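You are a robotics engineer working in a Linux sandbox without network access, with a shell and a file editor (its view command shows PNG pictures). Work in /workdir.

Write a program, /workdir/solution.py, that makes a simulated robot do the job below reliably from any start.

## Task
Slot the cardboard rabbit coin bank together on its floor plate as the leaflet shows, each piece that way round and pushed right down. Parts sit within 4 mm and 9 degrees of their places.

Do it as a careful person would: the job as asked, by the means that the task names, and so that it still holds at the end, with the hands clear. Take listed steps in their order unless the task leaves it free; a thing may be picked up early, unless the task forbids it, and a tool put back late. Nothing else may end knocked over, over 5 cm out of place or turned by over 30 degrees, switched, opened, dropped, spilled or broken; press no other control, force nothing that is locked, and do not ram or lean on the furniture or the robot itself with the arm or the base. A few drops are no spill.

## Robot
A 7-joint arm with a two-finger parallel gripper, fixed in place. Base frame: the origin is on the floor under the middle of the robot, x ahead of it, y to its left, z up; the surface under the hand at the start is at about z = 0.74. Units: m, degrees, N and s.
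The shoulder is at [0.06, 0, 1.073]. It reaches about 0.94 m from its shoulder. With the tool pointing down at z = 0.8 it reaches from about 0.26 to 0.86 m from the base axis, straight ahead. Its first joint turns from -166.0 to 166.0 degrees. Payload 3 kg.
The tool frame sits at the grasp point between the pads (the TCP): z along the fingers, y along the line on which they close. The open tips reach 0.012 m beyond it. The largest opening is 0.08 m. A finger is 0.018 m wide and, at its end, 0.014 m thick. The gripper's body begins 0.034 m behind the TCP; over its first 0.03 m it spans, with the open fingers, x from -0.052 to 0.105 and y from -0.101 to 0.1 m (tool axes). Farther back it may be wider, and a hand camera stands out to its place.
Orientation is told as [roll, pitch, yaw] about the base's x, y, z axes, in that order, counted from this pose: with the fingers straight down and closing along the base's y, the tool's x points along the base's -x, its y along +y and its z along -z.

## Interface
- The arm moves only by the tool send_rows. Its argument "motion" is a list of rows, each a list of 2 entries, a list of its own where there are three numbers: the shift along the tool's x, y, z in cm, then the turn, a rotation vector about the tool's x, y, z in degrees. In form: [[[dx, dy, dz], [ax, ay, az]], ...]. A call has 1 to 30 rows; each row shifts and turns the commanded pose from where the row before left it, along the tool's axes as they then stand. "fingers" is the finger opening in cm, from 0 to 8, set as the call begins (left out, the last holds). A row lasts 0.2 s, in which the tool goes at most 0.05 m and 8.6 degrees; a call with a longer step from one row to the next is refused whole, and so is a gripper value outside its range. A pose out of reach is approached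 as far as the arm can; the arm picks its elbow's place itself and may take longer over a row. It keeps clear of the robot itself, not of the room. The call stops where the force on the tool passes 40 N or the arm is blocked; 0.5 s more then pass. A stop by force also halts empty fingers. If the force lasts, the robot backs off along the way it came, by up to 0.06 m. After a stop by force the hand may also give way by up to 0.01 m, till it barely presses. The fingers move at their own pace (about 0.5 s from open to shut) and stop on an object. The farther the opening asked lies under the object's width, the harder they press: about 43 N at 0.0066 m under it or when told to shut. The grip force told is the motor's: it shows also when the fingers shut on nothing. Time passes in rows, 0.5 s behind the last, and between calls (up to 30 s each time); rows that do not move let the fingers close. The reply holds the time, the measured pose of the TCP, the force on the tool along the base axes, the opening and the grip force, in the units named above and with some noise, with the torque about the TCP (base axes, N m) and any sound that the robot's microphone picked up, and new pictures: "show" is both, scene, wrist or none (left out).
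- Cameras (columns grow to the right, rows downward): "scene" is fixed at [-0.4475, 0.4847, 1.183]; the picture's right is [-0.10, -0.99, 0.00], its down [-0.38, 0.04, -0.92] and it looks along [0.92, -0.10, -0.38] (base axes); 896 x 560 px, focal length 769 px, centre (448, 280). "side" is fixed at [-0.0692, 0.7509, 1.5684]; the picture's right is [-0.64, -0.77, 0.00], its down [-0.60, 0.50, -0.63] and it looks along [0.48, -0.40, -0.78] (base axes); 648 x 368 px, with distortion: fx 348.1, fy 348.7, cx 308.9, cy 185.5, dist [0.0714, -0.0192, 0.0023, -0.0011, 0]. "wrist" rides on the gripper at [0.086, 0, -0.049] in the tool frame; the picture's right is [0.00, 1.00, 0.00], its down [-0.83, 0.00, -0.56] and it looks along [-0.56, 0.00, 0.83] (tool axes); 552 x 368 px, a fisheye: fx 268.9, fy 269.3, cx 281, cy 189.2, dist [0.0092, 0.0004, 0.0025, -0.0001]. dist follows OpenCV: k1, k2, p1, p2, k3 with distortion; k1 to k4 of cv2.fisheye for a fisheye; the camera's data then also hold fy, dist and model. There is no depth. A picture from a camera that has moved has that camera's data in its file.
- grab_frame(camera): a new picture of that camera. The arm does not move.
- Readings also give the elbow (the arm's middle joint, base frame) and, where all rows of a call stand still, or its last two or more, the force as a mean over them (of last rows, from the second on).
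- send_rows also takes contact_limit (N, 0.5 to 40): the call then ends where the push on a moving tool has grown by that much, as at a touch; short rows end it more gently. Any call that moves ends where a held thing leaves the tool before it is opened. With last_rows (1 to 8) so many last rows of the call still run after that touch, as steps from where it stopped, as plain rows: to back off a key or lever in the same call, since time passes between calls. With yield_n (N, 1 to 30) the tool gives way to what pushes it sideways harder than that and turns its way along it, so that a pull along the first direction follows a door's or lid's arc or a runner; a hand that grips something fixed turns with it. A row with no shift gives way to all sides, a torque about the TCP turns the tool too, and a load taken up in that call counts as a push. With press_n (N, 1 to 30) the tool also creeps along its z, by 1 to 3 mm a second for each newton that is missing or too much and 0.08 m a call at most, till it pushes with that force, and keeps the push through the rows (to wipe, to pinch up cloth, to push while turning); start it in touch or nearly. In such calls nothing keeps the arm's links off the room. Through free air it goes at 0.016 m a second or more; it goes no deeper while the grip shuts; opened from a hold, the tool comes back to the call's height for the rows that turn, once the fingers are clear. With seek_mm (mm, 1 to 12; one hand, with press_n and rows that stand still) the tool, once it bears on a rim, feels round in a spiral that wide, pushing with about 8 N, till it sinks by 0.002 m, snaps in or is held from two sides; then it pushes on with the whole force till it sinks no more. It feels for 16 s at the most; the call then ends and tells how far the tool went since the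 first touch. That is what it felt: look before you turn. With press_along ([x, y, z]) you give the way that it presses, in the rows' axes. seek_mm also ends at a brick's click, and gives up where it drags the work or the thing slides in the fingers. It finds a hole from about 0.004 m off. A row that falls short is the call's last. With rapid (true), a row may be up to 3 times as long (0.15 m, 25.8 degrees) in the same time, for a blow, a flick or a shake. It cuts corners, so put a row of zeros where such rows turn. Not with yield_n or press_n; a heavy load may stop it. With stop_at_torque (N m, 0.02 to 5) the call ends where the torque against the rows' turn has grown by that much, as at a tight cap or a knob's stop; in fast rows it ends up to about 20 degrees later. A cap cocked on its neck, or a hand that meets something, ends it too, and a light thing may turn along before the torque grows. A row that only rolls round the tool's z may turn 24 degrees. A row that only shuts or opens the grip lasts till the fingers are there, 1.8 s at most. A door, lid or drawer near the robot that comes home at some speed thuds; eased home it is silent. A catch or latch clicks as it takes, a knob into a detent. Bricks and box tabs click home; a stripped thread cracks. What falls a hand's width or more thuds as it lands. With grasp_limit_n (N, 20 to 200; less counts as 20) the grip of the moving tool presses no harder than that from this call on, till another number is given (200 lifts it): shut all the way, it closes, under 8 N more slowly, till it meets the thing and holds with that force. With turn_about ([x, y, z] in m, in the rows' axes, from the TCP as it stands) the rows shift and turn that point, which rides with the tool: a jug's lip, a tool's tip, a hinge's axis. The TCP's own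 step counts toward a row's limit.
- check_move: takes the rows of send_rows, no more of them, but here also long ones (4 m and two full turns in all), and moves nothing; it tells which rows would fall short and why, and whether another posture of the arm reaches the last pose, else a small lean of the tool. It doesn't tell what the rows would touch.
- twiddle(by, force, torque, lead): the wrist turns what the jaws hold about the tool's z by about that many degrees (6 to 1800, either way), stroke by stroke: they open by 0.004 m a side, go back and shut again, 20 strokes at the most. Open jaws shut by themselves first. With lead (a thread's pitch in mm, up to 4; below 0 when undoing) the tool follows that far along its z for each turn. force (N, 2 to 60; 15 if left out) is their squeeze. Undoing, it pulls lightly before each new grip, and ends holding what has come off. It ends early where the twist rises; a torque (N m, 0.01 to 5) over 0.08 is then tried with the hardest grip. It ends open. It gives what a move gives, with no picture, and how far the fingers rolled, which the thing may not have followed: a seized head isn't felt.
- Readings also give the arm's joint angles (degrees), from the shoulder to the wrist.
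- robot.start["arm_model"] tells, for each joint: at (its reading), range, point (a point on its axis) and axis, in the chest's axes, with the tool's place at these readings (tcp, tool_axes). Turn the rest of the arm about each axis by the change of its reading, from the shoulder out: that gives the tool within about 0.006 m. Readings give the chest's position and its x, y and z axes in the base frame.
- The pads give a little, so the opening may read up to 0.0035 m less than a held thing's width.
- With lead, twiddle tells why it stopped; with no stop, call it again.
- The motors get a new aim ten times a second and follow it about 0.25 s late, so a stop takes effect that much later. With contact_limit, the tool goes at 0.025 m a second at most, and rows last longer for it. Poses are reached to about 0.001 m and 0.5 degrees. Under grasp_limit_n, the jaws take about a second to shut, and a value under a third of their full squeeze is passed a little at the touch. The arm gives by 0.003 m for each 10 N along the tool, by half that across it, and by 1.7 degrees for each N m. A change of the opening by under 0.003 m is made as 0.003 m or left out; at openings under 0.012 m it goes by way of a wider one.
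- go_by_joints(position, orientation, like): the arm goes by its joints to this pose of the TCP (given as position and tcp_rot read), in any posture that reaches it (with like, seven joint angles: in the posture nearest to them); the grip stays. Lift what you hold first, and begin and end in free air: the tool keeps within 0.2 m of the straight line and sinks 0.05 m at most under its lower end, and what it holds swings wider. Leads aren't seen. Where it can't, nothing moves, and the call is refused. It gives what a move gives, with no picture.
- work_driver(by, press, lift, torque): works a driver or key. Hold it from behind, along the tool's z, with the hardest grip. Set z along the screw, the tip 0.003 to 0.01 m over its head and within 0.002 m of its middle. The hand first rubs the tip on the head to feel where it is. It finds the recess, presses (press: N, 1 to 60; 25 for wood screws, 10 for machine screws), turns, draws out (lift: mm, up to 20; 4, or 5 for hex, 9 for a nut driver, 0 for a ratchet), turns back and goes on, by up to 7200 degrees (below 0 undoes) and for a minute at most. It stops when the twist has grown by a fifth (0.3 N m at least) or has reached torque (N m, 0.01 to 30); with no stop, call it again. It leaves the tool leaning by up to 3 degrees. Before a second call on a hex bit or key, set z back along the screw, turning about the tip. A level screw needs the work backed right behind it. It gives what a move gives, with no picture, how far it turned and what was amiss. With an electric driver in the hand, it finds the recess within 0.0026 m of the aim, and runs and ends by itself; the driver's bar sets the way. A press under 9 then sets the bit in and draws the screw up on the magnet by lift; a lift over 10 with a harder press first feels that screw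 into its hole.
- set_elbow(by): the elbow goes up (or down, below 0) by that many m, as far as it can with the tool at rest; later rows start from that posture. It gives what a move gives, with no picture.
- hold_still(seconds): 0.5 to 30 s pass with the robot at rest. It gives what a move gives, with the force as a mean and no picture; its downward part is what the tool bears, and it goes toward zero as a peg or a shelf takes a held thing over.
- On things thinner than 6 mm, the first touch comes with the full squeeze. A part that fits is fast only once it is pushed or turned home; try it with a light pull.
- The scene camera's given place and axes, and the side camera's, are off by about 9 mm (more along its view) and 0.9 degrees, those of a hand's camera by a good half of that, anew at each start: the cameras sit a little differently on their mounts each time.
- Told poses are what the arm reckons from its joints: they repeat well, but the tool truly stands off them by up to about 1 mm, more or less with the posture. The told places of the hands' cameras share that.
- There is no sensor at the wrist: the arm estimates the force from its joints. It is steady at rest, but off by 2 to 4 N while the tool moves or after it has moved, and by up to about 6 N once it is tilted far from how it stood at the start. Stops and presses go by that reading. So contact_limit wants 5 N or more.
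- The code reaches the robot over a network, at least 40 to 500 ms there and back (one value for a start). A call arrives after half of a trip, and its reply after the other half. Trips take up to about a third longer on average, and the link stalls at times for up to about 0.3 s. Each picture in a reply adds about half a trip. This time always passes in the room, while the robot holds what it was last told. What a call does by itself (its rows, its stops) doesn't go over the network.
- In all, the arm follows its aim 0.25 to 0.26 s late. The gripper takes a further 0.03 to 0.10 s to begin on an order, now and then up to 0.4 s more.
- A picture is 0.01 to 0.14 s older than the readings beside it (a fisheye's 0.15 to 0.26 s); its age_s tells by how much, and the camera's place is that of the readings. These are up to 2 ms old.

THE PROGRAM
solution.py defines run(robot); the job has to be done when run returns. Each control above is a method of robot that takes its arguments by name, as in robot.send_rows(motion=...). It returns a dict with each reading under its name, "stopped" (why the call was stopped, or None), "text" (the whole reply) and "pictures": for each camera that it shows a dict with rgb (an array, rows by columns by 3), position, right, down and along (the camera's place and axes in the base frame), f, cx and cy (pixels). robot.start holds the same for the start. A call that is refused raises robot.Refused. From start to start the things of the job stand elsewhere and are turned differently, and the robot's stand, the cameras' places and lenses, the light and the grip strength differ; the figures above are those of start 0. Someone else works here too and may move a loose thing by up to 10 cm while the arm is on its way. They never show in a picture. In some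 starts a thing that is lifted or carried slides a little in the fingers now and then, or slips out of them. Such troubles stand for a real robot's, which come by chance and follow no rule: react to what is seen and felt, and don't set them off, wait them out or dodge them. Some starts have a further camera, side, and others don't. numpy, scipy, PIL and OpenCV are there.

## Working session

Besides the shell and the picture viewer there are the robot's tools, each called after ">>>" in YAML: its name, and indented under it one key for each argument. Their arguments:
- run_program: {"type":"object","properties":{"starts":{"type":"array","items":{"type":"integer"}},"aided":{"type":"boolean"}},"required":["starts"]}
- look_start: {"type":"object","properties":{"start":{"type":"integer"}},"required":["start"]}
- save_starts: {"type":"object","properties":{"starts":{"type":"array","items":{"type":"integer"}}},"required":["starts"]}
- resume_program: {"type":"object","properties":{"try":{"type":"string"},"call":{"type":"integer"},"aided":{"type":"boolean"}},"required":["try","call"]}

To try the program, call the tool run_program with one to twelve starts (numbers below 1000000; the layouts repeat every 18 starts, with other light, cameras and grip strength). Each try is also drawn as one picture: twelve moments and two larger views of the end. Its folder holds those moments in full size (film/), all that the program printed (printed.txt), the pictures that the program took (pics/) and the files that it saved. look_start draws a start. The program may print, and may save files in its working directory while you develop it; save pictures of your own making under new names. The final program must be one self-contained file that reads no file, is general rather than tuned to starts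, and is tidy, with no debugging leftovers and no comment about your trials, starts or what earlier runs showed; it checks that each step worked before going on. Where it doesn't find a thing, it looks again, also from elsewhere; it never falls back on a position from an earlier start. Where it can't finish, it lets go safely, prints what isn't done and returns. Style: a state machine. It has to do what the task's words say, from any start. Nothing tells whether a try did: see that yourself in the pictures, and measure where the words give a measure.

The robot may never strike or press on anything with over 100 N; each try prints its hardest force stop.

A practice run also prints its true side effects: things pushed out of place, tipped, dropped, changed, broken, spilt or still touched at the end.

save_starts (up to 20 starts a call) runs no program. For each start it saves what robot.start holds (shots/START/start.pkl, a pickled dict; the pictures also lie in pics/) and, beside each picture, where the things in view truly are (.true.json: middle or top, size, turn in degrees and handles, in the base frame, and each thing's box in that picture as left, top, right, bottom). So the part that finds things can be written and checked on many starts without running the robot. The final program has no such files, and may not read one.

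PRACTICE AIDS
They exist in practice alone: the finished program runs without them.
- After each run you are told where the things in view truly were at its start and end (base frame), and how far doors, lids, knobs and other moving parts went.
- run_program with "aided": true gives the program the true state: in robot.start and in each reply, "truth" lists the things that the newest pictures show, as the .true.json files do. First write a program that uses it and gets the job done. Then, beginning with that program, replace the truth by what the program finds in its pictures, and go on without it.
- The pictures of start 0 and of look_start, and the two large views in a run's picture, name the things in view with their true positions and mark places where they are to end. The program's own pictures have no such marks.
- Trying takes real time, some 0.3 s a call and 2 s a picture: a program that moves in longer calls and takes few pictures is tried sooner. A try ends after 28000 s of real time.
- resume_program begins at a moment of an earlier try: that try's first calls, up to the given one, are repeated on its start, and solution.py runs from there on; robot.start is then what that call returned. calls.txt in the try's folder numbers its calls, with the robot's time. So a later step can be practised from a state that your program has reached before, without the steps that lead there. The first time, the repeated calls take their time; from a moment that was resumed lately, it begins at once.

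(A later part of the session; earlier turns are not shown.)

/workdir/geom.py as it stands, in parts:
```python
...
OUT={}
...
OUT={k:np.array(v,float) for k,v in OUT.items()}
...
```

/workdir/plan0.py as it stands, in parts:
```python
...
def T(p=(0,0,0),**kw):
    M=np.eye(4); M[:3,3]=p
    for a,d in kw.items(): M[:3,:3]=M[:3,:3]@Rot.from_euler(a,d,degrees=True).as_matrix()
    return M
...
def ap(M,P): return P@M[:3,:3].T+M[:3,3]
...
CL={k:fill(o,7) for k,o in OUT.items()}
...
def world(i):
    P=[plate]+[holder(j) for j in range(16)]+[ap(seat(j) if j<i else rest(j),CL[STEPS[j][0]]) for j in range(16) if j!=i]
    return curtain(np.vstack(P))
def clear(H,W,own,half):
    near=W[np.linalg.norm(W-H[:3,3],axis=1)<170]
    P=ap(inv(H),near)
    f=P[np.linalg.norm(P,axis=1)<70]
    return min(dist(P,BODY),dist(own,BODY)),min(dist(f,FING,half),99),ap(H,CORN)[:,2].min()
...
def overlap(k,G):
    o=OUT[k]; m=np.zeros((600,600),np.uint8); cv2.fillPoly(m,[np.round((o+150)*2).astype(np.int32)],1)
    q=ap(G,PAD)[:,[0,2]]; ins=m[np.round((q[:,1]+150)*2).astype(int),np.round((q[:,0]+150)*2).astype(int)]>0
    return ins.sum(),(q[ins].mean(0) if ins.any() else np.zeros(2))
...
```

View /workdir/v/a.png

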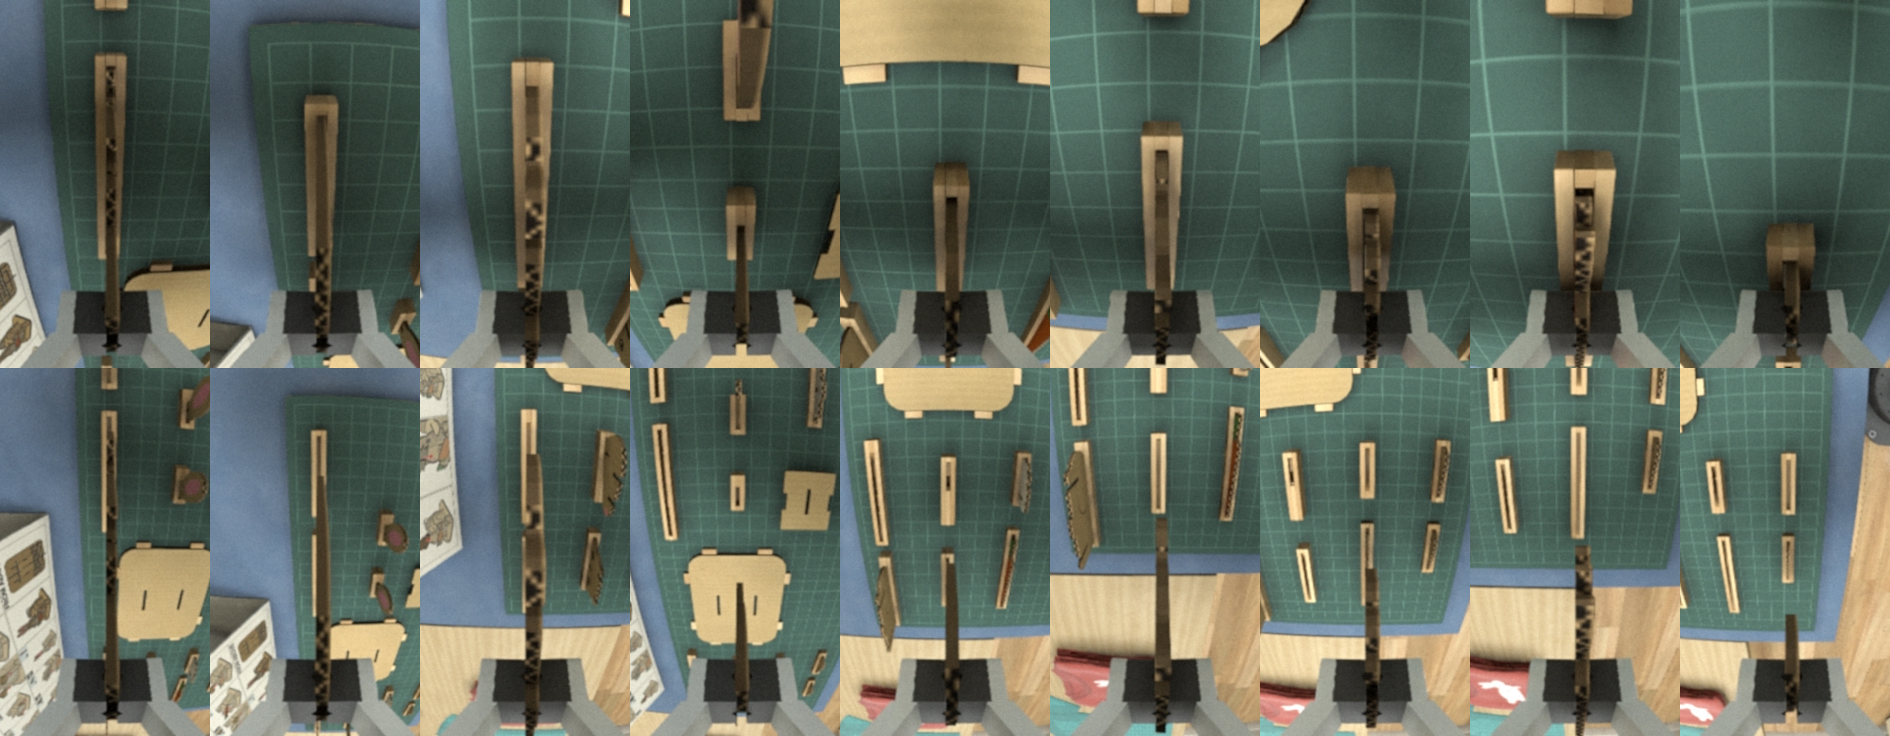

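```bash
mkdir -p /workdir/src && cd /workdir && cat > src/a_head.py <<'EOF'
"""Slots the cardboard rabbit coin bank together on its floor plate.

Lengths are in mm and angles in degrees. Poses are 4x4 matrices. The board
frame has its origin on the gridded board under the middle of the floor plate,
x along the board (the rabbit looks toward -x), y away from the robot, z up.
A piece's own frame has its outline in the x-z plane.
"""
from dataclasses import dataclass, field

import cv2
import numpy as np
from scipy.optimize import least_squares
from scipy.spatial.transform import Rotation

inv = np.linalg.inv
norm = np.linalg.norm


# ---------------------------------------------------------------- poses

def shift(x=0.0, y=0.0, z=0.0):
    pose = np.eye(4)
    pose[:3, 3] = x, y, z
    return pose


def turn(x=0.0, y=0.0, z=0.0):
    pose = np.eye(4)
    pose[:3, :3] = Rotation.from_rotvec([x, y, z], degrees=True).as_matrix()
    return pose


def twist(six):
    """The pose of a shift and a rotation vector."""
    return shift(*six[:3]) @ turn(*six[3:6])


def untwist(pose):
    return np.r_[pose[:3, 3], Rotation.from_matrix(pose[:3, :3]).as_rotvec(degrees=True)]


def apply(pose, points):
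    return np.asarray(points, float) @ pose[:3, :3].T + pose[:3, 3]


def gap(a, b):
    """How far two poses lie apart: a length and an angle."""
    six = untwist(inv(a) @ b)
    return norm(six[:3]), norm(six[3:])


def unit(vectors):
    return vectors / np.maximum(norm(vectors, axis=-1, keepdims=True), 1e-9)

EOF
cat > src/c_view.py <<'EOF'

# ---------------------------------------------------------------- pictures

def sample(image, pixels):
    """Values of an image at any array of pixel positions; 0 outside it."""
    flat = pixels.reshape(-1, 2).astype(np.float32)
    padded = np.resize(flat, (len(flat) // 1024 + 1, 1024, 2))
    values = cv2.remap(image, padded, None, cv2.INTER_LINEAR)
    return values.reshape((-1,) + image.shape[2:])[:len(flat)].reshape(pixels.shape[:-1] + image.shape[2:])


class View:
    """A picture. `told` is its camera in the base frame as the robot tells it,
    `pose` the camera in the board frame as far as that is known."""

    def __init__(self, picture):
        self.focal = np.array([picture["f"], picture.get("fy", picture["f"])])
        self.centre = np.array([picture["cx"], picture["cy"]])
        self.fisheye = picture["dist"] if picture.get("model") == "fisheye" else None
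        self.told = shift(*1000 * np.array(picture["position"]))
        axes = np.array([picture["right"], picture["down"], picture["along"]]).T
        self.told[:3, :3] = Rotation.from_matrix(axes).as_matrix()
        self.pose = None
        rgb = picture["rgb"].astype(np.float32) + 4
        self.size = np.array(rgb.shape[1::-1])
        self.colour = np.log(cv2.GaussianBlur(rgb, (0, 0), 0.6))
        self.grey = self.colour.mean(2)
        red, green, blue = cv2.split(np.log(cv2.GaussianBlur(rgb, (0, 0), 1.2)))
        self.green = ((green - red > 0.1) & (green - blue > -0.03)).astype(np.float32)

    def project(self, points, pose=None):
        local = apply(inv(self.pose if pose is None else pose), points)
        xy, depth = local[..., :2], local[..., 2:]
        if self.fisheye is None:
            return self.centre + self.focal * xy / np.maximum(depth, 1)
        angle = np.arctan2(norm(xy, axis=-1, keepdims=True), depth)
        bent = angle * np.polyval(np.r_[self.fisheye[::-1], 1], angle ** 2)
        return self.centre + self.focal * unit(xy) * bent

    def shows(self, pixels, margin=6):
        inside = ((pixels > margin) & (pixels < self.size - 1 - margin)).all(-1)
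        if self.fisheye is None:
            return inside
        return inside & (norm(pixels - self.centre, axis=-1) < 1.03 * self.focal[0])

    def flatten(self, image, xs, ys, z=0.0):
        """An image laid onto a level plane of the board frame, and where it was in view."""
        pixels = self.project(np.stack(np.broadcast_arrays(xs[None], ys[:, None], z), -1))
        return sample(image, pixels), self.shows(pixels)


# ---------------------------------------------------------------- the board

GRID = 20
BOARD_X, BOARD_Y = (-410, 410), (-205, 115)


def grid_samples():
    xs = np.arange(BOARD_X[0] + 10, BOARD_X[1], GRID)
    ys = np.arange(BOARD_Y[0] + 10, BOARD_Y[1], GRID)
    rows = [(x, y + d, 0, 0, 1, 0) for x in xs for y in ys[:-1] for d in (6, 14)]
    rows += [(x + d, y, 0, 1, 0, 0) for x in xs[:-1] for y in ys for d in (6, 14)]
    return np.hsplit(np.array(rows, float), 2)


GRID_POINTS, GRID_ALONG = grid_samples()


def peak(profiles, offsets):
    """Place and height of each profile's highest peak; no height at a profile's end."""
    top = profiles.argmax(1)
    inner = np.clip(top, 1, len(offsets) - 2)
    low, mid, high = (profiles[np.arange(len(top)), inner + k] for k in (-1, 0, 1))
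    part = 0.5 * (low - high) / np.minimum(low - 2 * mid + high, -1e-6)
    return offsets[inner] + np.clip(part, -1, 1) * (offsets[1] - offsets[0]), mid * (top == inner)


def find_grid_lines(view, reach):
    """Grid points on bare board, the pixels where their lines are seen, and the lines' normals."""
    pixels = view.project(GRID_POINTS)
    along = view.project(GRID_POINTS + GRID_ALONG) - pixels
    normal = unit(along[:, ::-1] * (-1, 1))
    across = abs(((view.project(GRID_POINTS + GRID_ALONG[:, [1, 0, 2]]) - pixels) * normal).sum(1))
    keep = view.shows(pixels) & (across * GRID > 8) & (norm(along, axis=1) * GRID > 6)
    keep &= sample(cv2.erode(view.green, np.ones((7, 7))), pixels) > 0.9
    pixels, along, normal = pixels[keep], along[keep], normal[keep]
    offsets = np.arange(-reach - 2.5, reach + 2.51, 0.5)
    across = pixels[:, None] + normal[:, None] * offsets[:, None]
    profiles = np.mean([sample(view.grey, across + k * along[:, None]) for k in range(-3, 4)], 0)
    ridge = profiles[:, 5:-5] - (profiles[:, :-10] + profiles[:, 10:]) / 2
    offset, height = peak(ridge, offsets[5:-5])
    seen = height > 0.03
    return GRID_POINTS[keep][seen], (pixels + normal * offset[:, None])[seen], normal[seen], keep.sum()


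def fit_grid(view, reaches=(6, 4, 2, 2)):
    """Sets view.pose by the board's grid; tells whether the grid bears that out."""
    start = view.pose
    for reach in reaches:
        points, pixels, normals, tried = find_grid_lines(view, reach)
        if len(points) < 40:
            return False

        def misfit(six):
            off = ((view.project(points, start @ twist(six)) - pixels) * normals).sum(1)
            return np.r_[off, six * (0.02, 0.02, 0.02, 0.1, 0.1, 0.1)]

        fit = least_squares(misfit, untwist(inv(start) @ view.pose), loss="cauchy", f_scale=reach / 5,
                            x_scale=(4, 4, 4, 1, 1, 1), diff_step=1e-4, max_nfev=12)
        view.pose = start @ twist(fit.x)
    good = (abs(fit.fun[:-6]) < 0.5).sum()
    view.note = (good, tried, np.median(abs(fit.fun[:-6])))  #DBG
    return good >= max(40, 0.6 * tried)


def grid_frame(view):
    """Some frame that lies on the board's grid, from the grid's two waves in the flattened picture."""
    steps = np.arange(-512, 512, 2.0)
    xs, ys = view.pose[0, 3] + steps, view.pose[1, 3] + steps
    ridge = view.grey - cv2.GaussianBlur(view.grey, (0, 0), 2.5)
    bare, shown = view.flatten(cv2.erode(view.green, np.ones((9, 9))), xs, ys)
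    weight = bare * shown / (1 + (steps[None] ** 2 + steps[:, None] ** 2) / 250 ** 2) ** 2
    if weight.sum() < 300:
        return None
    lines = view.flatten(ridge, xs, ys)[0] * weight
    power = np.fft.fftshift(abs(np.fft.fft2(lines, (2048, 2048)))).astype(np.float32)
    angle, rate = np.meshgrid(np.radians(np.arange(0, 90, 0.25)), np.linspace(0.9, 1.1, 41) / GRID)
    waves = [rate[..., None] * np.stack([np.cos(angle + a), np.sin(angle + a)], -1) for a in (0, np.pi / 2)]
    best = np.prod([sample(power, 1024 + 4096 * wave) for wave in waves], 0).argmax()
    places = np.stack(np.meshgrid(xs, ys), -1)
    origin = (places * weight[..., None]).sum((0, 1)) / weight.sum()
    for wave in (wave.reshape(-1, 2)[best] for wave in waves):
        phase = np.angle((lines * np.exp(2j * np.pi * (places - origin) @ wave)).sum())
        origin = origin + phase / (2 * np.pi) * wave / (wave @ wave)
    return shift(*origin) @ turn(z=np.degrees(angle.flat[best])) @ shift(y=-GRID_POINTS[-1, 1] % GRID - GRID)


def find_board(view):
    """Sets view.pose from a level guess of any place and heading; tells whether one pose alone fits."""
    frame = grid_frame(view)
    if frame is None:
        return False
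    view.pose = inv(frame) @ view.pose
    if not fit_grid(view, (5, 4, 3, 2, 2)):
        return False
    xs, ys = np.arange(-500, 500, 5) + 2.5, np.arange(-295, 205, 5) + 2.5
    x, y = np.meshgrid(xs, ys)
    plate = (abs(x) < PLATE_HALF[0] - 8) & (abs(y) < PLATE_HALF[1] - 5)
    board = (abs(x) < BOARD_X[1]) & (y > BOARD_Y[0]) & (y < BOARD_Y[1])
    if_green = np.select([plate, board], [-8, 1], -4).astype(np.float32)
    if_other = np.select([plate, board], [1, -0.3], 0).astype(np.float32)
    spread = np.arange(-25, 26) * GRID
    wide_xs, wide_ys = np.arange(-1000, 1000, 5) + 2.5, np.arange(-795, 705, 5) + 2.5
    on_line = shift(y=GRID_POINTS[-1, 1])
    found, options = view.pose, []
    for quarter in range(4):
        view.pose = on_line @ turn(z=90 * quarter) @ inv(on_line) @ found
        if (view.told @ inv(view.pose))[:2, 1] @ view.told[:2, 3] < 0:
            continue
        green, shown = view.flatten(view.green, wide_xs, wide_ys)
        score = (cv2.matchTemplate(green * shown, if_green, cv2.TM_CCORR)
                 + cv2.matchTemplate((1 - green) * shown, if_other, cv2.TM_CCORR))[::4, ::4]
        for index in np.argsort(-score, axis=None)[:2]:
            row, column = np.unravel_index(index, score.shape)
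            options.append((score[row, column], shift(-spread[column], -spread[row]) @ view.pose))
    options.sort(key=lambda option: -option[0])
    view.pose = options[0][1]
    view.margin = options[0][0] - options[1][0]  #DBG
    return fit_grid(view, (3, 2, 2)) and options[0][0] - options[1][0] > 150

EOF
cat > t_board.py <<'EOF'
import pickle,json,time,sys
exec(open('src/a_head.py').read()); PLATE_HALF=(88,65); exec(open('src/c_view.py').read())
np.set_printoptions(precision=2,suppress=True,linewidth=200)
for s in range(18):
  d=pickle.load(open(f'shots/{s}/start.pkl','rb'))
  tr=json.load(open(f'shots/{s}/pics/000_scene.true.json'))['things']+json.load(open(f'shots/{s}/pics/000_wrist.true.json'))['things']
  b=[t for t in tr if 'back' in t['name']][0]['centre']
  for cam in ('wrist','scene'):
    v=View(d['pictures'][cam]); t=time.time()
    v.pose=shift(z=-747)@v.told
    if cam=='scene': continue
    ok=find_board(v); B=v.told@inv(v.pose)
    print(s,cam,ok,getattr(v,'note',None),getattr(v,'margin',None),apply(B,[165,-80,12])-np.array(b)*1000,untwist(B)[3:],round(time.time()-t,2))
EOF
python t_board.py
```

```text
0 wrist True (np.int64(689), np.int64(820), np.float64(0.22204956412314025)) 258.1953 [-1.76  2.93  0.  ] [  0.    -0.   -45.25] 0.3
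1 wrist False (np.int64(167), np.int64(415), np.float64(0.6005069538950744)) None [ 56.66 129.84  -0.  ] [-0.  -0.  44.5] 0.19
2 wrist False (np.int64(92), np.int64(434), np.float64(0.8077272102236811)) None [-46.61 229.04  -0.  ] [ 0. -0. 45.] 0.19
3 wrist False (np.int64(84), np.int64(513), np.float64(0.9620973467826587)) None [-161.11  349.37    0.  ] [-0.  0. 45.] 0.19
4 wrist True (np.int64(676), np.int64(702), np.float64(0.1443452462554256)) 317.21777 [-0.3  -2.06  0.  ] [ -0.  -0. -45.] 0.23
5 wrist True (np.int64(610), np.int64(704), np.float64(0.23433309793469265)) 411.22803 [-9.03 -1.34 -0.  ] [ -0.  -0. -45.] 0.22
6 wrist False (np.int64(63), np.int64(438), np.float64(0.7276035472750162)) None [ 41.28 145.43   0.  ] [ 0.    0.   44.75] 0.19
7 wrist True (np.int64(407), np.int64(555), np.float64(0.2089118584990402)) 422.07178 [-1.77  4.46  0.  ] [ -0.    0.  -45.5] 0.23
8 wrist True (np.int64(398), np.int64(472), np.float64(0.25081966817372153)) 311.0393 [-2.98  0.28 -0.  ] [ -0.    -0.   -45.25] 0.23
9 wrist False (np.int64(119), np.int64(366), np.float64(0.8091637641190297)) None [110.12  46.12  -0.  ] [-0.   -0.   44.75] 0.2
10 wrist True (np.int64(644), np.int64(723), np.float64(0.1950652003287926)) 415.05078 [-1.38  1.54 -0.  ] [  0.   0. -45.] 0.22
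11 wrist False (np.int64(195), np.int64(384), np.float64(0.48858724767355644)) None [98.94 45.71 -0.  ] [-0.    0.   44.75] 0.18
12 wrist False (np.int64(134), np.int64(428), np.float64(0.8769314438104805)) None [-130.89  318.64   -0.  ] [ 0.   -0.   45.25] 0.18
13 wrist False (np.int64(59), np.int64(401), np.float64(0.867866620421372)) None [138.97   3.87  -0.  ] [ 0.  -0.  44.5] 0.18
14 wrist False (np.int64(110), np.int64(294), np.float64(0.597617257386434)) None [-118.21  266.39   -0.  ] [ 0.    0.   45.25] 0.18
15 wrist False (np.int64(90), np.int64(350), np.float64(0.7493939474225192)) None [ 36.26 127.94   0.  ] [ 0.   -0.   44.75] 0.19
16 wrist False (np.int64(133), np.int64(451), np.float64(0.714580431580536)) None [-79.42 264.3    0.  ] [-0.   -0.   45.25] 0.19
17 wrist False (np.int64(64), np.int64(148), np.float64(0.5416304580867144)) None [124.57  37.7    0.  ] [ 0.  -0.  44.5] 0.19
```

```bash
cd /workdir && python - <<'EOF'
s=open('src/a_head.py').read()
s=s.replace("from scipy.optimize import least_squares\n","")
s+='''
def solve(misfit, start, spread, scale=np.inf, rounds=5):
    """Robust least squares. Each unknown is drawn toward 0 as far as its `spread` is small."""
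    x = np.array(start, float)
    for _ in range(rounds):
        off = misfit(x)
        slope = np.stack([(misfit(x + step) - off) / 1e-3 for step in 1e-3 * np.eye(len(x))], 1)
        weighted = slope.T / (1 + (off / scale) ** 2)
        pull = 1 / np.square(spread, dtype=float) * np.ones(len(x))
        x -= np.linalg.solve(weighted @ slope + np.diag(pull), weighted @ off + pull * x)
    return x

'''
open('src/a_head.py','w').write(s)
s=open('src/c_view.py').read()
a=s.index("        def misfit(six):"); b=s.index("def grid_frame")
s=s[:a]+'''        def misfit(six):
            return ((view.project(points, start @ twist(six)) - pixels) * normals).sum(1)

        six = solve(misfit, untwist(inv(start) @ view.pose), (20, 20, 20, 3, 3, 3), reach / 5)
        view.pose = start @ twist(six)
    good = (abs(misfit(six)) < 0.5).sum()
    view.note = (int(good), int(tried), round(float(np.median(abs(misfit(six)))), 2))  #DBG
    return good >= max(40, 0.6 * tried)


'''+s[b:]
open('src/c_view.py','w').write(s)
EOF
python t_board.py
```

```text
0 wrist True (794, 804, 0.1) 268.5083 [-1.67  2.49 -0.11] [  0.55   0.24 -45.21] 0.32
1 wrist True (763, 804, 0.11) 267.54102 [ 7.55 -2.63 -5.29] [  0.06  -0.52 -45.53] 0.26
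2 wrist True (796, 805, 0.11) 918.4883 [ 6.49 -2.2  -8.32] [ -0.75   0.18 -45.01] 0.27
3 wrist True (601, 638, 0.14) 717.29346 [-2.48  3.18 10.26] [  0.45  -0.26 -44.98] 0.25
4 wrist True (682, 704, 0.07) 291.19043 [-0.26 -2.16  0.07] [ -0.07   0.14 -45.01] 0.25
5 wrist True (670, 697, 0.08) 423.5293 [-8.53 -1.2  -0.66] [ -0.54   0.49 -44.98] 0.25
6 wrist True (816, 828, 0.09) 263.0249 [ 10.46  -0.24 -14.58] [ -0.03  -0.02 -45.33] 0.26
7 wrist True (525, 558, 0.12) 409.18604 [-0.43  5.56 -2.11] [  0.49   0.35 -45.17] 0.25
8 wrist True (450, 472, 0.09) 340.792 [-1.92  1.5  -1.78] [ -0.14   0.13 -45.22] 0.31
9 wrist True (681, 702, 0.07) 343.5664 [ 6.52 -0.12 -6.79] [ -0.52   0.34 -45.12] 0.26
10 wrist True (707, 712, 0.1) 423.80103 [-0.92  1.5  -0.69] [  0.26   0.29 -44.91] 0.25
11 wrist True (711, 744, 0.09) 274.4419 [-5.6  -2.05 -3.58] [  0.08   0.22 -45.13] 0.25
12 wrist True (715, 720, 0.1) 811.76465 [ 8.08  1.8  -9.29] [  0.36   0.05 -44.67] 0.25
13 wrist True (524, 569, 0.12) 332.25 [ -3.67   3.77 -10.8 ] [  0.19   0.81 -44.9 ] 0.25
14 wrist True (501, 521, 0.11) 875.2273 [ -5.4    8.83 -10.48] [ -0.03   0.4  -44.58] 0.26
15 wrist True (625, 647, 0.07) 267.2202 [-5.08  2.83 12.68] [ -0.26  -0.1  -45.43] 0.26
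16 wrist True (757, 767, 0.1) 801.66504 [-3.81  1.64  8.63] [ -0.06  -0.15 -44.83] 0.32
17 wrist True (189, 258, 0.23) 413.10645 [ 1.07 -0.35  5.25] [  0.91  -0.21 -45.25] 0.25
```

```bash
cd /workdir && cat > src/d_arm.py <<'EOF'

# ---------------------------------------------------------------- the arm

FINGERS_DOWN = turn(y=180)
STILL = [[0, 0, 0], [0, 0, 0]]


class Arm:
    """Moves the tool to poses in the base frame."""

    def __init__(self, robot):
        self.robot = robot
        self.reading = robot.start
        self.aim = self.pose
        model = robot.start["arm_model"]
        chest = shift(*1000 * np.array(robot.start["chest position"]))
        chest[:3, :3] = np.transpose(robot.start["chest axes"])
        self.rest = np.array(model["at"])
        self.limits = np.array(model["range"])
        self.points = apply(chest, 1000 * np.array(model["point"]))
        self.axes = unit(np.array(model["axis"]) @ chest[:3, :3].T)
        self.rest_pose = self.pose

    @property
    def pose(self):
        pose = shift(*1000 * np.array(self.reading["position"]))
        pose[:3, :3] = Rotation.from_euler("xyz", self.reading["tcp_rot"], degrees=True).as_matrix()
        return pose @ FINGERS_DOWN

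    @property
    def opening(self):
        return 1000 * self.reading["gripper_width"]

    def forward(self, joints):
        pose = np.eye(4)
        for point, axis, angle in zip(self.points, self.axes, joints - self.rest):
            pose = pose @ shift(*point) @ turn(*angle * axis) @ shift(*-point)
        return pose @ self.rest_pose

    def split(self, pose):
        """A pose's yaw, on the branch that the last joint can reach, and the tilt that is left."""
        x, y, z, w = Rotation.from_matrix((pose @ FINGERS_DOWN)[:3, :3]).as_quat()
        middle = self.bearing(pose) - self.limits[6].mean()
        yaw = (2 * np.degrees(np.arctan2(z, w)) - middle + 180) % 360 - 180 + middle
        return yaw, untwist(turn(z=-yaw) @ pose @ FINGERS_DOWN)[3:]

    def bearing(self, pose):
        x, y, _ = pose[:3, 3] - self.points[1]
        return np.degrees(np.arctan2(y, x))

    def posture(self, pose):
        """Joint angles for a pose with the elbow up, and how far they stay from limits and full stretch."""
        bearing = self.bearing(pose)
        easy = np.array([bearing, 20, 0, 100, 0, 60, bearing - self.split(pose)[0]])

        def misfit(change):
            return untwist(inv(pose) @ self.forward(easy + change)) * (1, 1, 1, 5, 5, 5)

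        change = np.zeros(7)
        for spread in (0.1, 0.3, 1, 3):
            change = solve(misfit, change, spread * np.array([3, 3, 1, 3, 3, 3, 3]), rounds=3)
        joints = easy + change
        room = min((joints - self.limits[:, 0]).min(), (self.limits[:, 1] - joints).min(), joints[3] - 42)
        return joints, room if norm(misfit(change)) < 2 else -90

    def send(self, rows, **options):
        self.reading = self.robot.send_rows(motion=rows, **options)
        return self.reading["stopped"]

    def move(self, *poses, step=45.0, **options):
        """Goes straight from pose to pose; tells why it was stopped, if it was."""
        path = [self.aim]
        for goal in poses:
            origin = path[-1]
            (yaw0, tilt0), (yaw1, tilt1) = self.split(origin), self.split(goal)
            way = goal[:3, 3] - origin[:3, 3]
            swing = np.hypot(yaw1 - yaw0, norm(tilt1 - tilt0))
            count = int(np.ceil(max(norm(way) / step, swing / 7.5, 1)))
            for part in np.arange(1, count + 1) / count:
                path.append(shift(*origin[:3, 3] + part * way) @ turn(z=yaw0 + part * (yaw1 - yaw0))
                            @ turn(*tilt0 + part * (tilt1 - tilt0)) @ FINGERS_DOWN)
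        steps = [untwist(inv(a) @ b) for a, b in zip(path, path[1:])]
        rows = [[(six[:3] / 10).tolist(), six[3:].tolist()] for six in steps]
        for first in range(0, len(rows), 30):
            if self.send(rows[first:first + 30], **options):
                break
        self.aim = self.pose if self.reading["stopped"] else path[-1]
        return self.reading["stopped"]

    def settle(self, goal, within=0.35, tries=5):
        """Nudges the aim till the tool is told to stand at the goal."""
        for _ in range(tries):
            length, angle = gap(self.pose, goal)
            if length < within and angle < 0.6 * within:
                break
            self.move(goal @ inv(self.pose) @ self.aim)

    def grip(self, opening, **options):
        self.send([STILL], fingers=opening / 10, **options)

EOF
cat > src/x_exp1.py <<'EOF'
import pickle
np.set_printoptions(precision=2,suppress=True,linewidth=200)
STEPS=[('flank',0,27,0,0),('flank',0,-27,0,0),('chest',-38,0,0,90),('rump',38,0,0,90),('back',0,0,68,0),('tail',38,0,85.3,0),('foot',-38,52,14,0),('foot',-38,-52,14,0),
('paw',-38,37,51,0),('paw',-38,-37,51,0),('carrot',-62,0,53.7,90),('muzzle',-38,0,95,0),('face',-52,0,111.8,90),('whisker',-78,0,104.9,90),('ear',-52,16,137.5,0),('ear',-52,-16,137.5,0)]
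SRC=[(-180,80,16),(-325,80,16),(185,80,16),(325,80,16),(165,-80,10),(-160,-80,16),(-160,-160,10),(-260,-160,10),(160,-160,10),(250,-160,10),(-290,-80,10),(-175,0,20),(-300,0,16),(290,-80,10),(185,0,16),(270,0,16)]
GR={'flank':(0,68,0,0),'chest':(0,104,0,0),'rump':(0,92,0,0),'tail':(26,10,30,180),'foot':(-21,11,-30,0),'paw':(-30,10,0,0),'carrot':(22,21,20,180),'muzzle':(0,35,0,180),'face':(0,35,0,0),'whisker':(28,4,50,180),'ear':(7,58,0,180)}
YAW={'chest':-90,'rump':-90,'face':-90,'whisker':-90,'carrot':90}
def seat(i):
    k,x,y,z,yaw=STEPS[i]; return shift(x,y,z+8)@turn(z=YAW.get(k,0))@(turn(x=-90) if k=='back' else np.eye(4))
def rest(i):
    k=STEPS[i][0]; u,v,h=SRC[i]
    if k=='back': return shift(u,v,12)@turn(x=-90)
    if k=='ear': return shift(u-11.7,v,25)@turn(y=14.7)
    o=OUT[k]; return shift(u-(o[:,0].min()+o[:,0].max())/2,v,2-o[:,1].min())
def grasp(k):
    if k=='back': return turn(x=90)@shift(-22,0,10.5)@turn(x=180)
    x,z,lean,side=GR[k]; return shift(x,0,z)@turn(y=lean)@turn(z=side)@turn(x=180)
class X:
    def __init__(s,robot):
        s.robot=robot; s.arm=Arm(robot); s.E=np.eye(4); s.log=[]
        v=View(robot.start['pictures']['wrist']); v.pose=shift(z=-747)@v.told
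        assert find_board(v); s.B=v.told@inv(v.pose); s.cam=inv(s.arm.pose)@v.told
    def go(s,*H,**kw):
        r=s.arm.move(*[s.B@h for h in H],**kw)
        if r: print('  STOP',r)
        return r
    def here(s): return inv(s.B)@s.arm.pose
    def st(s,tag,H):
        a=s.arm; d=untwist(s.here()@shift()@inv(H)); 
        print('  %s'%tag,s.here()[:3,3]-H[:3,3],d[3:],'F',np.array(a.reading['wrist_force'])@s.B[:3,:3],'w',round(a.opening,1),a.reading['grasp_force'],a.reading['time_s'])
    def snap(s,tag,find=False):
        p=s.robot.grab_frame(camera='wrist')['pictures']['wrist']; v=View(p)
        v.pose=inv(s.B)@v.told@s.E; pred=v.pose
        ok=find_board(v) if find else fit_grid(v)
        s.log.append(dict(tag=tag,pic=p,tool=s.arm.pose,pose=v.pose,pred=pred,ok=ok,E=s.E,joints=s.arm.reading['joint angles']))
        if not find:
            Bn=v.told@s.E@inv(v.pose); H=s.here(); Hn=inv(Bn)@s.arm.pose
            print('  pic',tag,ok,getattr(v,'note',0),Hn[:3,3]-H[:3,3],untwist(Hn@inv(H))[3:])
            if ok: s.B=Bn
        return v,ok
    def eye(s,t,d,heading,lean):
        R=turn(z=heading)@turn(y=lean)@turn(x=180); c=(R@s.cam@s.E)
        return shift(*(np.array(t)-c[:3,2]*d-c[:3,3]))@R
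    def calibrate(s):
        vs=[]
        for t,d,h,l in [((0,-40,0),290,-170,0),((-250,-30,20),330,-90,15),((-180,-40,20),330,-70,5),((0,-40,0),290,-90,-30),((240,-30,20),330,-90,15),((180,-40,20),330,-110,5),((0,-40,0),290,-10,0),((0,-40,0),290,70,-20)]:
            s.go(s.eye(t,d,h,l)); v,ok=s.snap('cal',True); print(ok,v.note,v.margin,s.arm.reading['joint angles'],s.arm.posture(s.arm.pose))
            if ok: vs.append(v)
        B0=s.B
        def mis(x): return np.concatenate([untwist(inv(B0@twist(x[6:])@v.pose)@v.told@twist(x[:6]))*(1,1,1,5,5,5) for v in vs])
        x=solve(mis,np.zeros(12),100); s.E=twist(x[:6]); s.B=B0@twist(x[6:]); print('E',x[:6],'B',untwist(s.B)); print(mis(x).reshape(-1,6))
    def fine(s,H,tag):
        for k in range(5):
            l,a=gap(s.here(),H)
            if l<0.35 and a<0.21: break
            s.arm.move(s.B@H@inv(s.arm.pose)@s.arm.aim)
        s.st(tag+' n%d'%k,H)
    def up(s,H,z): return shift(z=z-H[2,3])@H
    def step(s,i):
        k=STEPS[i][0]; G=grasp(k); H=rest(i)@G; a=s.arm; cruise=230 if i<12 else 300
        print('==',i,k)
        # look at the piece face on
        c=rest(i)[:3,3].copy(); c[2]=max(c[2],35)
        s.go(s.up(s.here(),cruise),s.up(s.eye(c,230,-90,0),cruise),s.eye(c,230,-90,0)); s.snap('%d look'%i)
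        s.go(s.up(H,max(s.here()[2,3],150)),shift(z=25)@H,fingers=7 if k=='back' else 1.5); s.snap('%d above'%i)
        s.fine(shift(z=25)@H,'above'); s.arm.move(s.B@shift(z=-25)@inv(s.B)@a.aim,step=8); s.fine(H,'at')
        a.grip(0,grasp_limit_n=20 if k=='back' else 200); s.st('gripped',H); s.snap('%d gripped'%i)
        inh=inv(s.here())@rest(i); print('  in hand',untwist(G@inh),a.reading['joint angles'])
        if k!='back':
            six=untwist(G@inh); inh=inv(G)@shift(six[0],0,six[2])@turn(y=six[4])
        a.move(s.B@shift(z=25)@inv(s.B)@a.aim,step=8); s.st('lifted',shift(z=25)@H); s.snap('%d lifted'%i)
        P=seat(i)@inv(inh); hov={'flank':11,'chest':70,'rump':70,'back':12,'tail':46,'foot':32,'paw':40,'carrot':23,'muzzle':58,'face':55,'whisker':42,'ear':39}[k]
        s.go(s.up(H,cruise),s.up(P,cruise),shift(z=hov+8)@P); s.snap('%d hover'%i); s.go(shift(z=hov)@P); s.fine(shift(z=hov)@P,'hover'); print('  ',a.reading['joint angles'])
        h=hov
        while h>-1.5:
            d=min(h+1.5,8 if h>14 else 3); h-=d
            r=a.move(s.B@shift(z=-d)@inv(s.B)@a.aim,step=1.5,contact_limit=8); s.st('h%.1f'%h,P)
            if r:
                print('   stop',r); 
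                if s.here()[2,3]-P[2,3]>2:
                    s.snap('%d stuck'%i)
                    dn=(s.here()[:3,:3].T@[0,0,-1]).tolist()
                    a.send([STILL]*5,press_n=8,seek_mm=3,press_along=dn); a.aim=a.pose; print(a.reading['text'].split('joint angles')[0][-600:],a.reading['stopped']); s.st('seek',P)
                break
        s.snap('%d down'%i)
        a.grip(64 if k=='back' else 8.5); s.st('open',P); s.snap('%d open'%i)
        a.move(s.B@shift(z=40)@inv(s.B)@a.aim,step=10); s.go(s.up(s.here(),max(s.here()[2,3],cruise-30)))
        c=seat(i)[:3,3].copy(); c[2]=max(c[2],35)
        s.go(s.eye(c,230,-130,0)); s.snap('%d check'%i)
def run(robot):
    x=X(robot)
    try:
        x.calibrate()
        for i in range(16): x.step(i)
    finally:
        pickle.dump(x.log,open('log.pkl','wb'))
EOF
(cat src/a_head.py; sed '/__main__/,$d' geom.py; echo "PLATE_HALF=(88,65)"; cat src/c_view.py src/d_arm.py src/x_exp1.py) > solution.py
cat > t_ik.py <<'EOF'
from solution import *
import time
class R: pass
r=R(); r.start=pickle.load(open('shots/0/start.pkl','rb')); a=Arm(r)
np.set_printoptions(precision=0)
for lay in [(.164,.503),(.114,.603)]:
  B=turn(z=-45)@shift(lay[0]*1000-165,lay[1]*1000+80,747); t=time.time()
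  for i in range(16):
    k=STEPS[i][0]; print(k,*a.posture(B@rest(i)@grasp(k)),*a.posture(B@seat(i)@grasp(k)))
  print(time.time()-t)
EOF
python t_ik.py
```

```text
flank [ 65.  38.  -0. 101.  -0.  41. -70.] 58.97956348536336 [ 49.  27.  -0. 123.  -0.  31. -86.] 51.12100018038413
flank [ 76.  49.  -0.  82.  -0.  49. -59.] 40.100758955756106 [ 50.  20.  -0. 134.  -0.  26. -85.] 39.95651216921519
chest [  32.   32.   -0.  108.   -0.   41. -103.] 65.73534701823618 [ 54.  19.   0. 128.  -0.  33.   9.] 45.90595008573291
rump [  21.   40.   -0.   96.   -0.   45. -114.] 53.75161756573689 [ 46.  20.   0. 129.  -0.  31.   1.] 44.71953258854549
back [  33.   24.   -0.  141.   -0.   15. -102.] 33.19899505759503 [ 52.  22.  -0. 128.  -0.  30. -83.] 45.70419656345814
tail [ 62.  24.   2. 134.  69.  29.  45.] 39.98502608314436 [ 34.  23.   2. 123.  41.  47.  49.] 50.52601957460186
foot [ 82.  25.  -2. 134. -34.  44. -25.] 39.66564756246589 [ 64.  40.  -3. 106. -36.  49. -46.] 58.771224929157995
foot [ 92.  32.  -2. 121. -25.  52. -25.] 52.97817671976101 [ 66.  29.  -3. 126. -42.  43. -36.] 47.57427132610174
paw [  30.   16.   -0.  155.   -0.    9. -105.] 18.68758284956556 [ 56.  30.  -0. 119.  -0.  32. -79.] 55.43025690496201
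paw [  18.   18.   -0.  150.   -0.   12. -117.] 24.398889136565117 [ 57.  21.  -0. 134.  -0.  25. -78.] 40.172054105640825
carrot [ 74.  30.   6. 127.  50.  18.  76.] 42.57757946993797 [ 54.  34.   0. 105.   4.  61.   7.] 63.03534037059812
muzzle [ 65.  27.   0. 121.   0.  31. 110.] 8.781949099687836 [ 54.  16.   0. 128.   0.  36.  99.] 20.471631996836706
face [ 77.  37.  -0. 106.  -0.  37. -58.] 62.29734582587113 [ 55.  14.   0. 127.  -0.  38.  10.] 46.65695571727986
whisker [  0.  46.   3. 100.  34.  75.  27.] 53.49803328053444 [  69.   29.   -2.  149.   23.  -47. -180.] -14.496824499234975
ear [ 25.  27.   2. 120.  21.  39.  55.] 53.683573623999266 [ 54.  11.   0. 123.   0.  46.  99.] 20.00876923934564
ear [ 17.  31.   2. 113.  18.  44.  50.] 61.47668617817715 [ 55.   7.   0. 129.   0.  44. 100.] 19.468912527905474
0.4750092029571533
flank [ 66.  59.   0.  62.  -0.  58. -69.] 20.245664779573104 [ 53.  40.  -0.  98.  -0.  42. -82.] 55.56271378992881
flank [ 75.  63.  -0.  54.  -0.  62. -60.] -90 [ 54.  33.  -0. 111.  -0.  36. -81.] 62.7645130151777
chest [ 38.  46.  -0.  82.  -0.  52. -97.] 39.92427073642904 [ 57.  34.   0. 103.  -0.  43.  12.] 61.39829278036643
rump [  27.   54.    0.   70.   -0.   56. -108.] 28.078470802661855 [ 50.  33.   0. 106.  -0.  41.   5.] 64.11959854868557
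back [ 40.  33.  -0. 123.  -0.  24. -95.] 51.416687943392844 [ 55.  36.  -0. 104.  -0.  40. -80.] 61.929094705600335
tail [ 61.  36.   4. 114.  55.  32.  61.] 57.77983297390035 [ 39.  35.   3. 103.  38.  50.  60.] 59.46746068590859
foot [ 82.  37.  -2. 112. -29.  53. -33.] 62.03852904244029 [ 66.  58.  -3.  73. -29.  63. -55.] 31.260668001414658
foot [ 89.  45.  -2.  96. -23.  62. -33.] 53.7917712498552 [ 69.  42.  -3. 102. -33.  52. -45.] 57.14007364086176
paw [ 39.  24.  -0. 139.  -0.  17. -96.] 34.9790363292297 [ 58.  45.  -0.  91.  -0.  44. -77.] 48.94134893876108
paw [  29.   25.   -0.  136.   -0.   19. -106.] 38.39155909024353 [ 60.  34.  -0. 110.  -0.  36. -75.] 63.89806138130781
carrot [ 72.  43.   5. 104.  32.  26.  92.] 26.96645246336699 [57. 53.  0. 71.  4. 76. 10.] 29.183123515285004
muzzle [ 66.  42.   0.  94.  -0.  44. 111.] 7.75441745517098 [ 57.  31.   0. 103.   0.  46. 102.] 17.439722587193444
face [ 77.  55.   0.  72.  -0.  53. -58.] 29.646815261328896 [ 58.  30.   0. 102.  -0.  48.  13.] 60.34753032837621
whisker [ 9. 52.  4. 88. 38. 76. 35.] 45.59462537420552 [  74.   37.   -5.  128.   31.  -35. -187.] -1.7594954225810113
ear [ 32.  38.   2. 101.  19.  46.  65.] 54.46840749416022 [ 57.  28.   0.  97.   0.  55. 102.] 17.127876172624624
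ear [24. 41.  2. 94. 17. 50. 60.] 52.42209437387976 [ 57.  23.   0. 105.   0.  52. 102.] 16.537379720638754
0.4671952724456787
```

```bash
cd /workdir && cat > plan2.py <<'EOF'
from plan0 import *
G={0:[(0,68,0),(10,64,20)],1:[(0,68,0),(22,64,40)],2:[(0,104,0)],3:[(0,92,0),(-10,90,-40)],5:[(26,10,30)],6:[(-21,11,-30)],7:[(-21,11,-30)],8:[(-30,10,0),(-26,12,-15)],9:[(-30,10,0),(-26,12,-15)],10:[(22,21,20),(20,20,25)],11:[(0,35,0)],12:[(0,35,0)],14:[(7,58,0),(5,56,0)],15:[(7,58,0),(5,56,0)]}
for i,gs in G.items():
    k=STEPS[i][0]; W=world(i)
    for g in gs:
        for side in (1,-1):
            M=grasp(*g,side); own=ap(inv(M),CL[k])
            print(i,k,g,side,overlap(k,M)[0],np.array(clear(rest(i)@M,W,own,7.5)),np.array(clear(seat(i)@M,W,own,4.2)))
for side in (-90,90):
    M=T((0,0,9),z=side)@T(x=180); W=world(13); own=ap(inv(M),CL['whisker'])
    print('whisker',side,np.array(clear(rest(13)@M,W,own,33)),np.array(clear(seat(13)@M,W,own,33)))
for x in (-22,22):
  for side in (0,180):
    M=T(x=90)@T((x,0,10.5),z=side)@T(x=180); W=world(4); own=ap(inv(M),CL['back'])
    print('back',x,side,np.array(clear(rest(4)@M,W,own,35)),np.array(clear(seat(4)@M,W,own,32)))
EOF
python plan2.py
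```

```text
0 flank (0, 68, 0) 1 277 [29.  49.5 65.5] [29. 56. 64.]
0 flank (0, 68, 0) -1 277 [29.  49.5 65.5] [29. 56. 64.]
0 flank (10, 64, 20) 1 271 [22.2 44.2 60.2] [24.4 50.8 58.7]
0 flank (10, 64, 20) -1 271 [22.2 44.2 60.2] [24.4 50.8 58.7]
1 flank (0, 68, 0) 1 277 [29.  49.5 65.5] [29.  27.6 64. ]
1 flank (0, 68, 0) -1 277 [29.  49.5 65.5] [29.  27.6 64. ]
1 flank (22, 64, 40) 1 232 [16.3 44.5 46.5] [16.3 23.3 45. ]
1 flank (22, 64, 40) -1 232 [16.3 44.5 60.5] [16.3 23.3 59. ]
2 chest (0, 104, 0) 1 241 [28. 99. 94.] [ 28.   29.1 100. ]
2 chest (0, 104, 0) -1 241 [28. 99. 94.] [ 28.   29.1 100. ]
3 rump (0, 92, 0) 1 220 [30. 99. 82.] [16.  22.1 88. ]
3 rump (0, 92, 0) -1 220 [30. 99. 82.] [16.  22.1 88. ]
3 rump (-10, 90, -40) 1 250 [17.9 99.  79. ] [18.3 17.6 85. ]
3 rump (-10, 90, -40) -1 250 [17.9 99.  65. ] [18.3 17.6 71. ]
5 tail (26, 10, 30) 1 151 [ 4.3 14.2 30.1] [13.3 11.9 89.9]
5 tail (26, 10, 30) -1 151 [ 5.1 14.2 30.1] [34.  11.9 89.9]
6 foot (-21, 11, -30) 1 135 [ 9.8  3.6 13.6] [10.1  3.9 19.6]
6 foot (-21, 11, -30) -1 135 [-1.4  3.6 13.6] [10.1  3.9 19.6]
7 foot (-21, 11, -30) 1 135 [22.2  3.6 13.6] [10.1  3.9 19.6]
7 foot (-21, 11, -30) -1 135 [22.2  3.6 13.6] [10.1  3.9 19.6]
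8 paw (-30, 10, 0) 1 236 [28.2 12.  22. ] [ 6.7  7.  57. ]
8 paw (-30, 10, 0) -1 236 [28.2 12.  22. ] [ 6.7  7.  57. ]
8 paw (-26, 12, -15) 1 206 [29.1 12.9 22.9] [15.6  1.7 57.9]
8 paw (-26, 12, -15) -1 206 [29.1 12.9 22.9] [ 9.2  1.7 57.9]
9 paw (-30, 10, 0) 1 236 [28.2 12.  22. ] [ 6.7  7.  57. ]
9 paw (-30, 10, 0) -1 236 [28.2 12.  22. ] [ 6.7  7.  57. ]
9 paw (-26, 12, -15) 1 206 [29.1 12.9 22.9] [15.6  1.7 57.9]
9 paw (-26, 12, -15) -1 206 [29.1 12.9 22.9] [ 9.2  1.7 57.9]
10 carrot (22, 21, 20) 1 111 [ 6.2 10.2 20.2] [ 6.6 -1.7 69.4]
10 carrot (22, 21, 20) -1 111 [ 6.2 10.2 20.2] [ 6.6 -1.7 69.4]
10 carrot (20, 20, 25) 1 127 [ 6.7  9.2 19.1] [ 7.1 -1.1 68.3]
10 carrot (20, 20, 25) -1 127 [ 6.7  9.2 19.1] [ 7.1 -1.1 68.3]
11 muzzle (0, 35, 0) 1 233 [18.7 44.  64. ] [ 30.9   8.  126. ]
11 muzzle (0, 35, 0) -1 233 [30.9 44.  64. ] [ 30.9   8.  126. ]
12 face (0, 35, 0) 1 243 [31.2 38.4 54.4] [ 31.2   1.7 142.8]
12 face (0, 35, 0) -1 243 [31.2 38.4 54.4] [ 31.2   1.7 142.8]
14 ear (7, 58, 0) 1 290 [16.4 50.1 66.1] [ 23.   33.9 191.5]
14 ear (7, 58, 0) -1 290 [23.  50.1 66.1] [ 23.   33.9 191.5]
14 ear (5, 56, 0) 1 287 [13.8 48.7 64.7] [ 21.   31.9 189.5]
14 ear (5, 56, 0) -1 287 [21.  48.7 64.7] [ 21.   31.9 189.5]
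15 ear (7, 58, 0) 1 290 [23.  50.1 66.1] [ 23.    7.  191.5]
15 ear (7, 58, 0) -1 290 [23.  50.1 66.1] [ 23.    7.  191.5]
15 ear (5, 56, 0) 1 287 [21.  48.7 64.7] [ 21.    5.7 189.5]
15 ear (5, 56, 0) -1 287 [21.  48.7 64.7] [ 21.    5.7 189.5]
whisker -90 [24.  9. 19.] [  6.4  14.9 109.9]
whisker 90 [-2.1  9.  19. ] [  6.4  14.9 109.9]
back -22 0 [10.5 46.5 10.5] [ 2.5  3.  74.5]
back -22 180 [10.5 46.5 10.5] [ 2.5  3.  74.5]
back 22 0 [-20.9  58.2  10.5] [12.2  3.  74.5]
back 22 180 [-20.9  58.2  10.5] [16.5  3.  74.5]
```

```bash
cd /workdir && python - <<'EOF'
s=open('src/x_exp1.py').read()
s=s.replace("'tail':(26,10,30,180)","'tail':(26,10,30,180)").replace("'muzzle':(0,35,0,180),'face':(0,35,0,0)","'muzzle':(0,35,0,0),'face':(0,38,0,0)").replace("'ear':(7,58,0,180)","'ear':(7,58,0,0)")
s=s.replace("YAW={","YAW={'back':180,")
s=s.replace("    if k=='back': return turn(x=90)@shift(-22,0,10.5)@turn(x=180)","    if k=='back': return turn(x=90)@shift(-22,0,10.5)@turn(z=180)@turn(x=180)\n    if k=='whisker': return shift(0,0,9)@turn(z=-90)@turn(x=180)")
s=s.replace("fingers=7 if k=='back' else 1.5","fingers=7 if k in('back','whisker') else 1.5").replace("20 if k=='back' else 200","20 if k in('back','whisker') else 200").replace("if k!='back':","if k not in('back','whisker'):").replace("a.grip(64 if k=='back' else 8.5)","a.grip(66 if k in('back','whisker') else 8.5)")
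s=s.replace("while h>-1.5:\n            d=min(h+1.5,","end=5 if k=='carrot' else -1.5\n        while h>end:\n            d=min(h-end,")
open('src/x_exp1.py','w').write(s)
EOF
(cat src/a_head.py; sed '/__main__/,$d' geom.py; echo "PLATE_HALF=(88,65)"; cat src/c_view.py src/d_arm.py src/x_exp1.py) > solution.py
```

```text
(no output)
```

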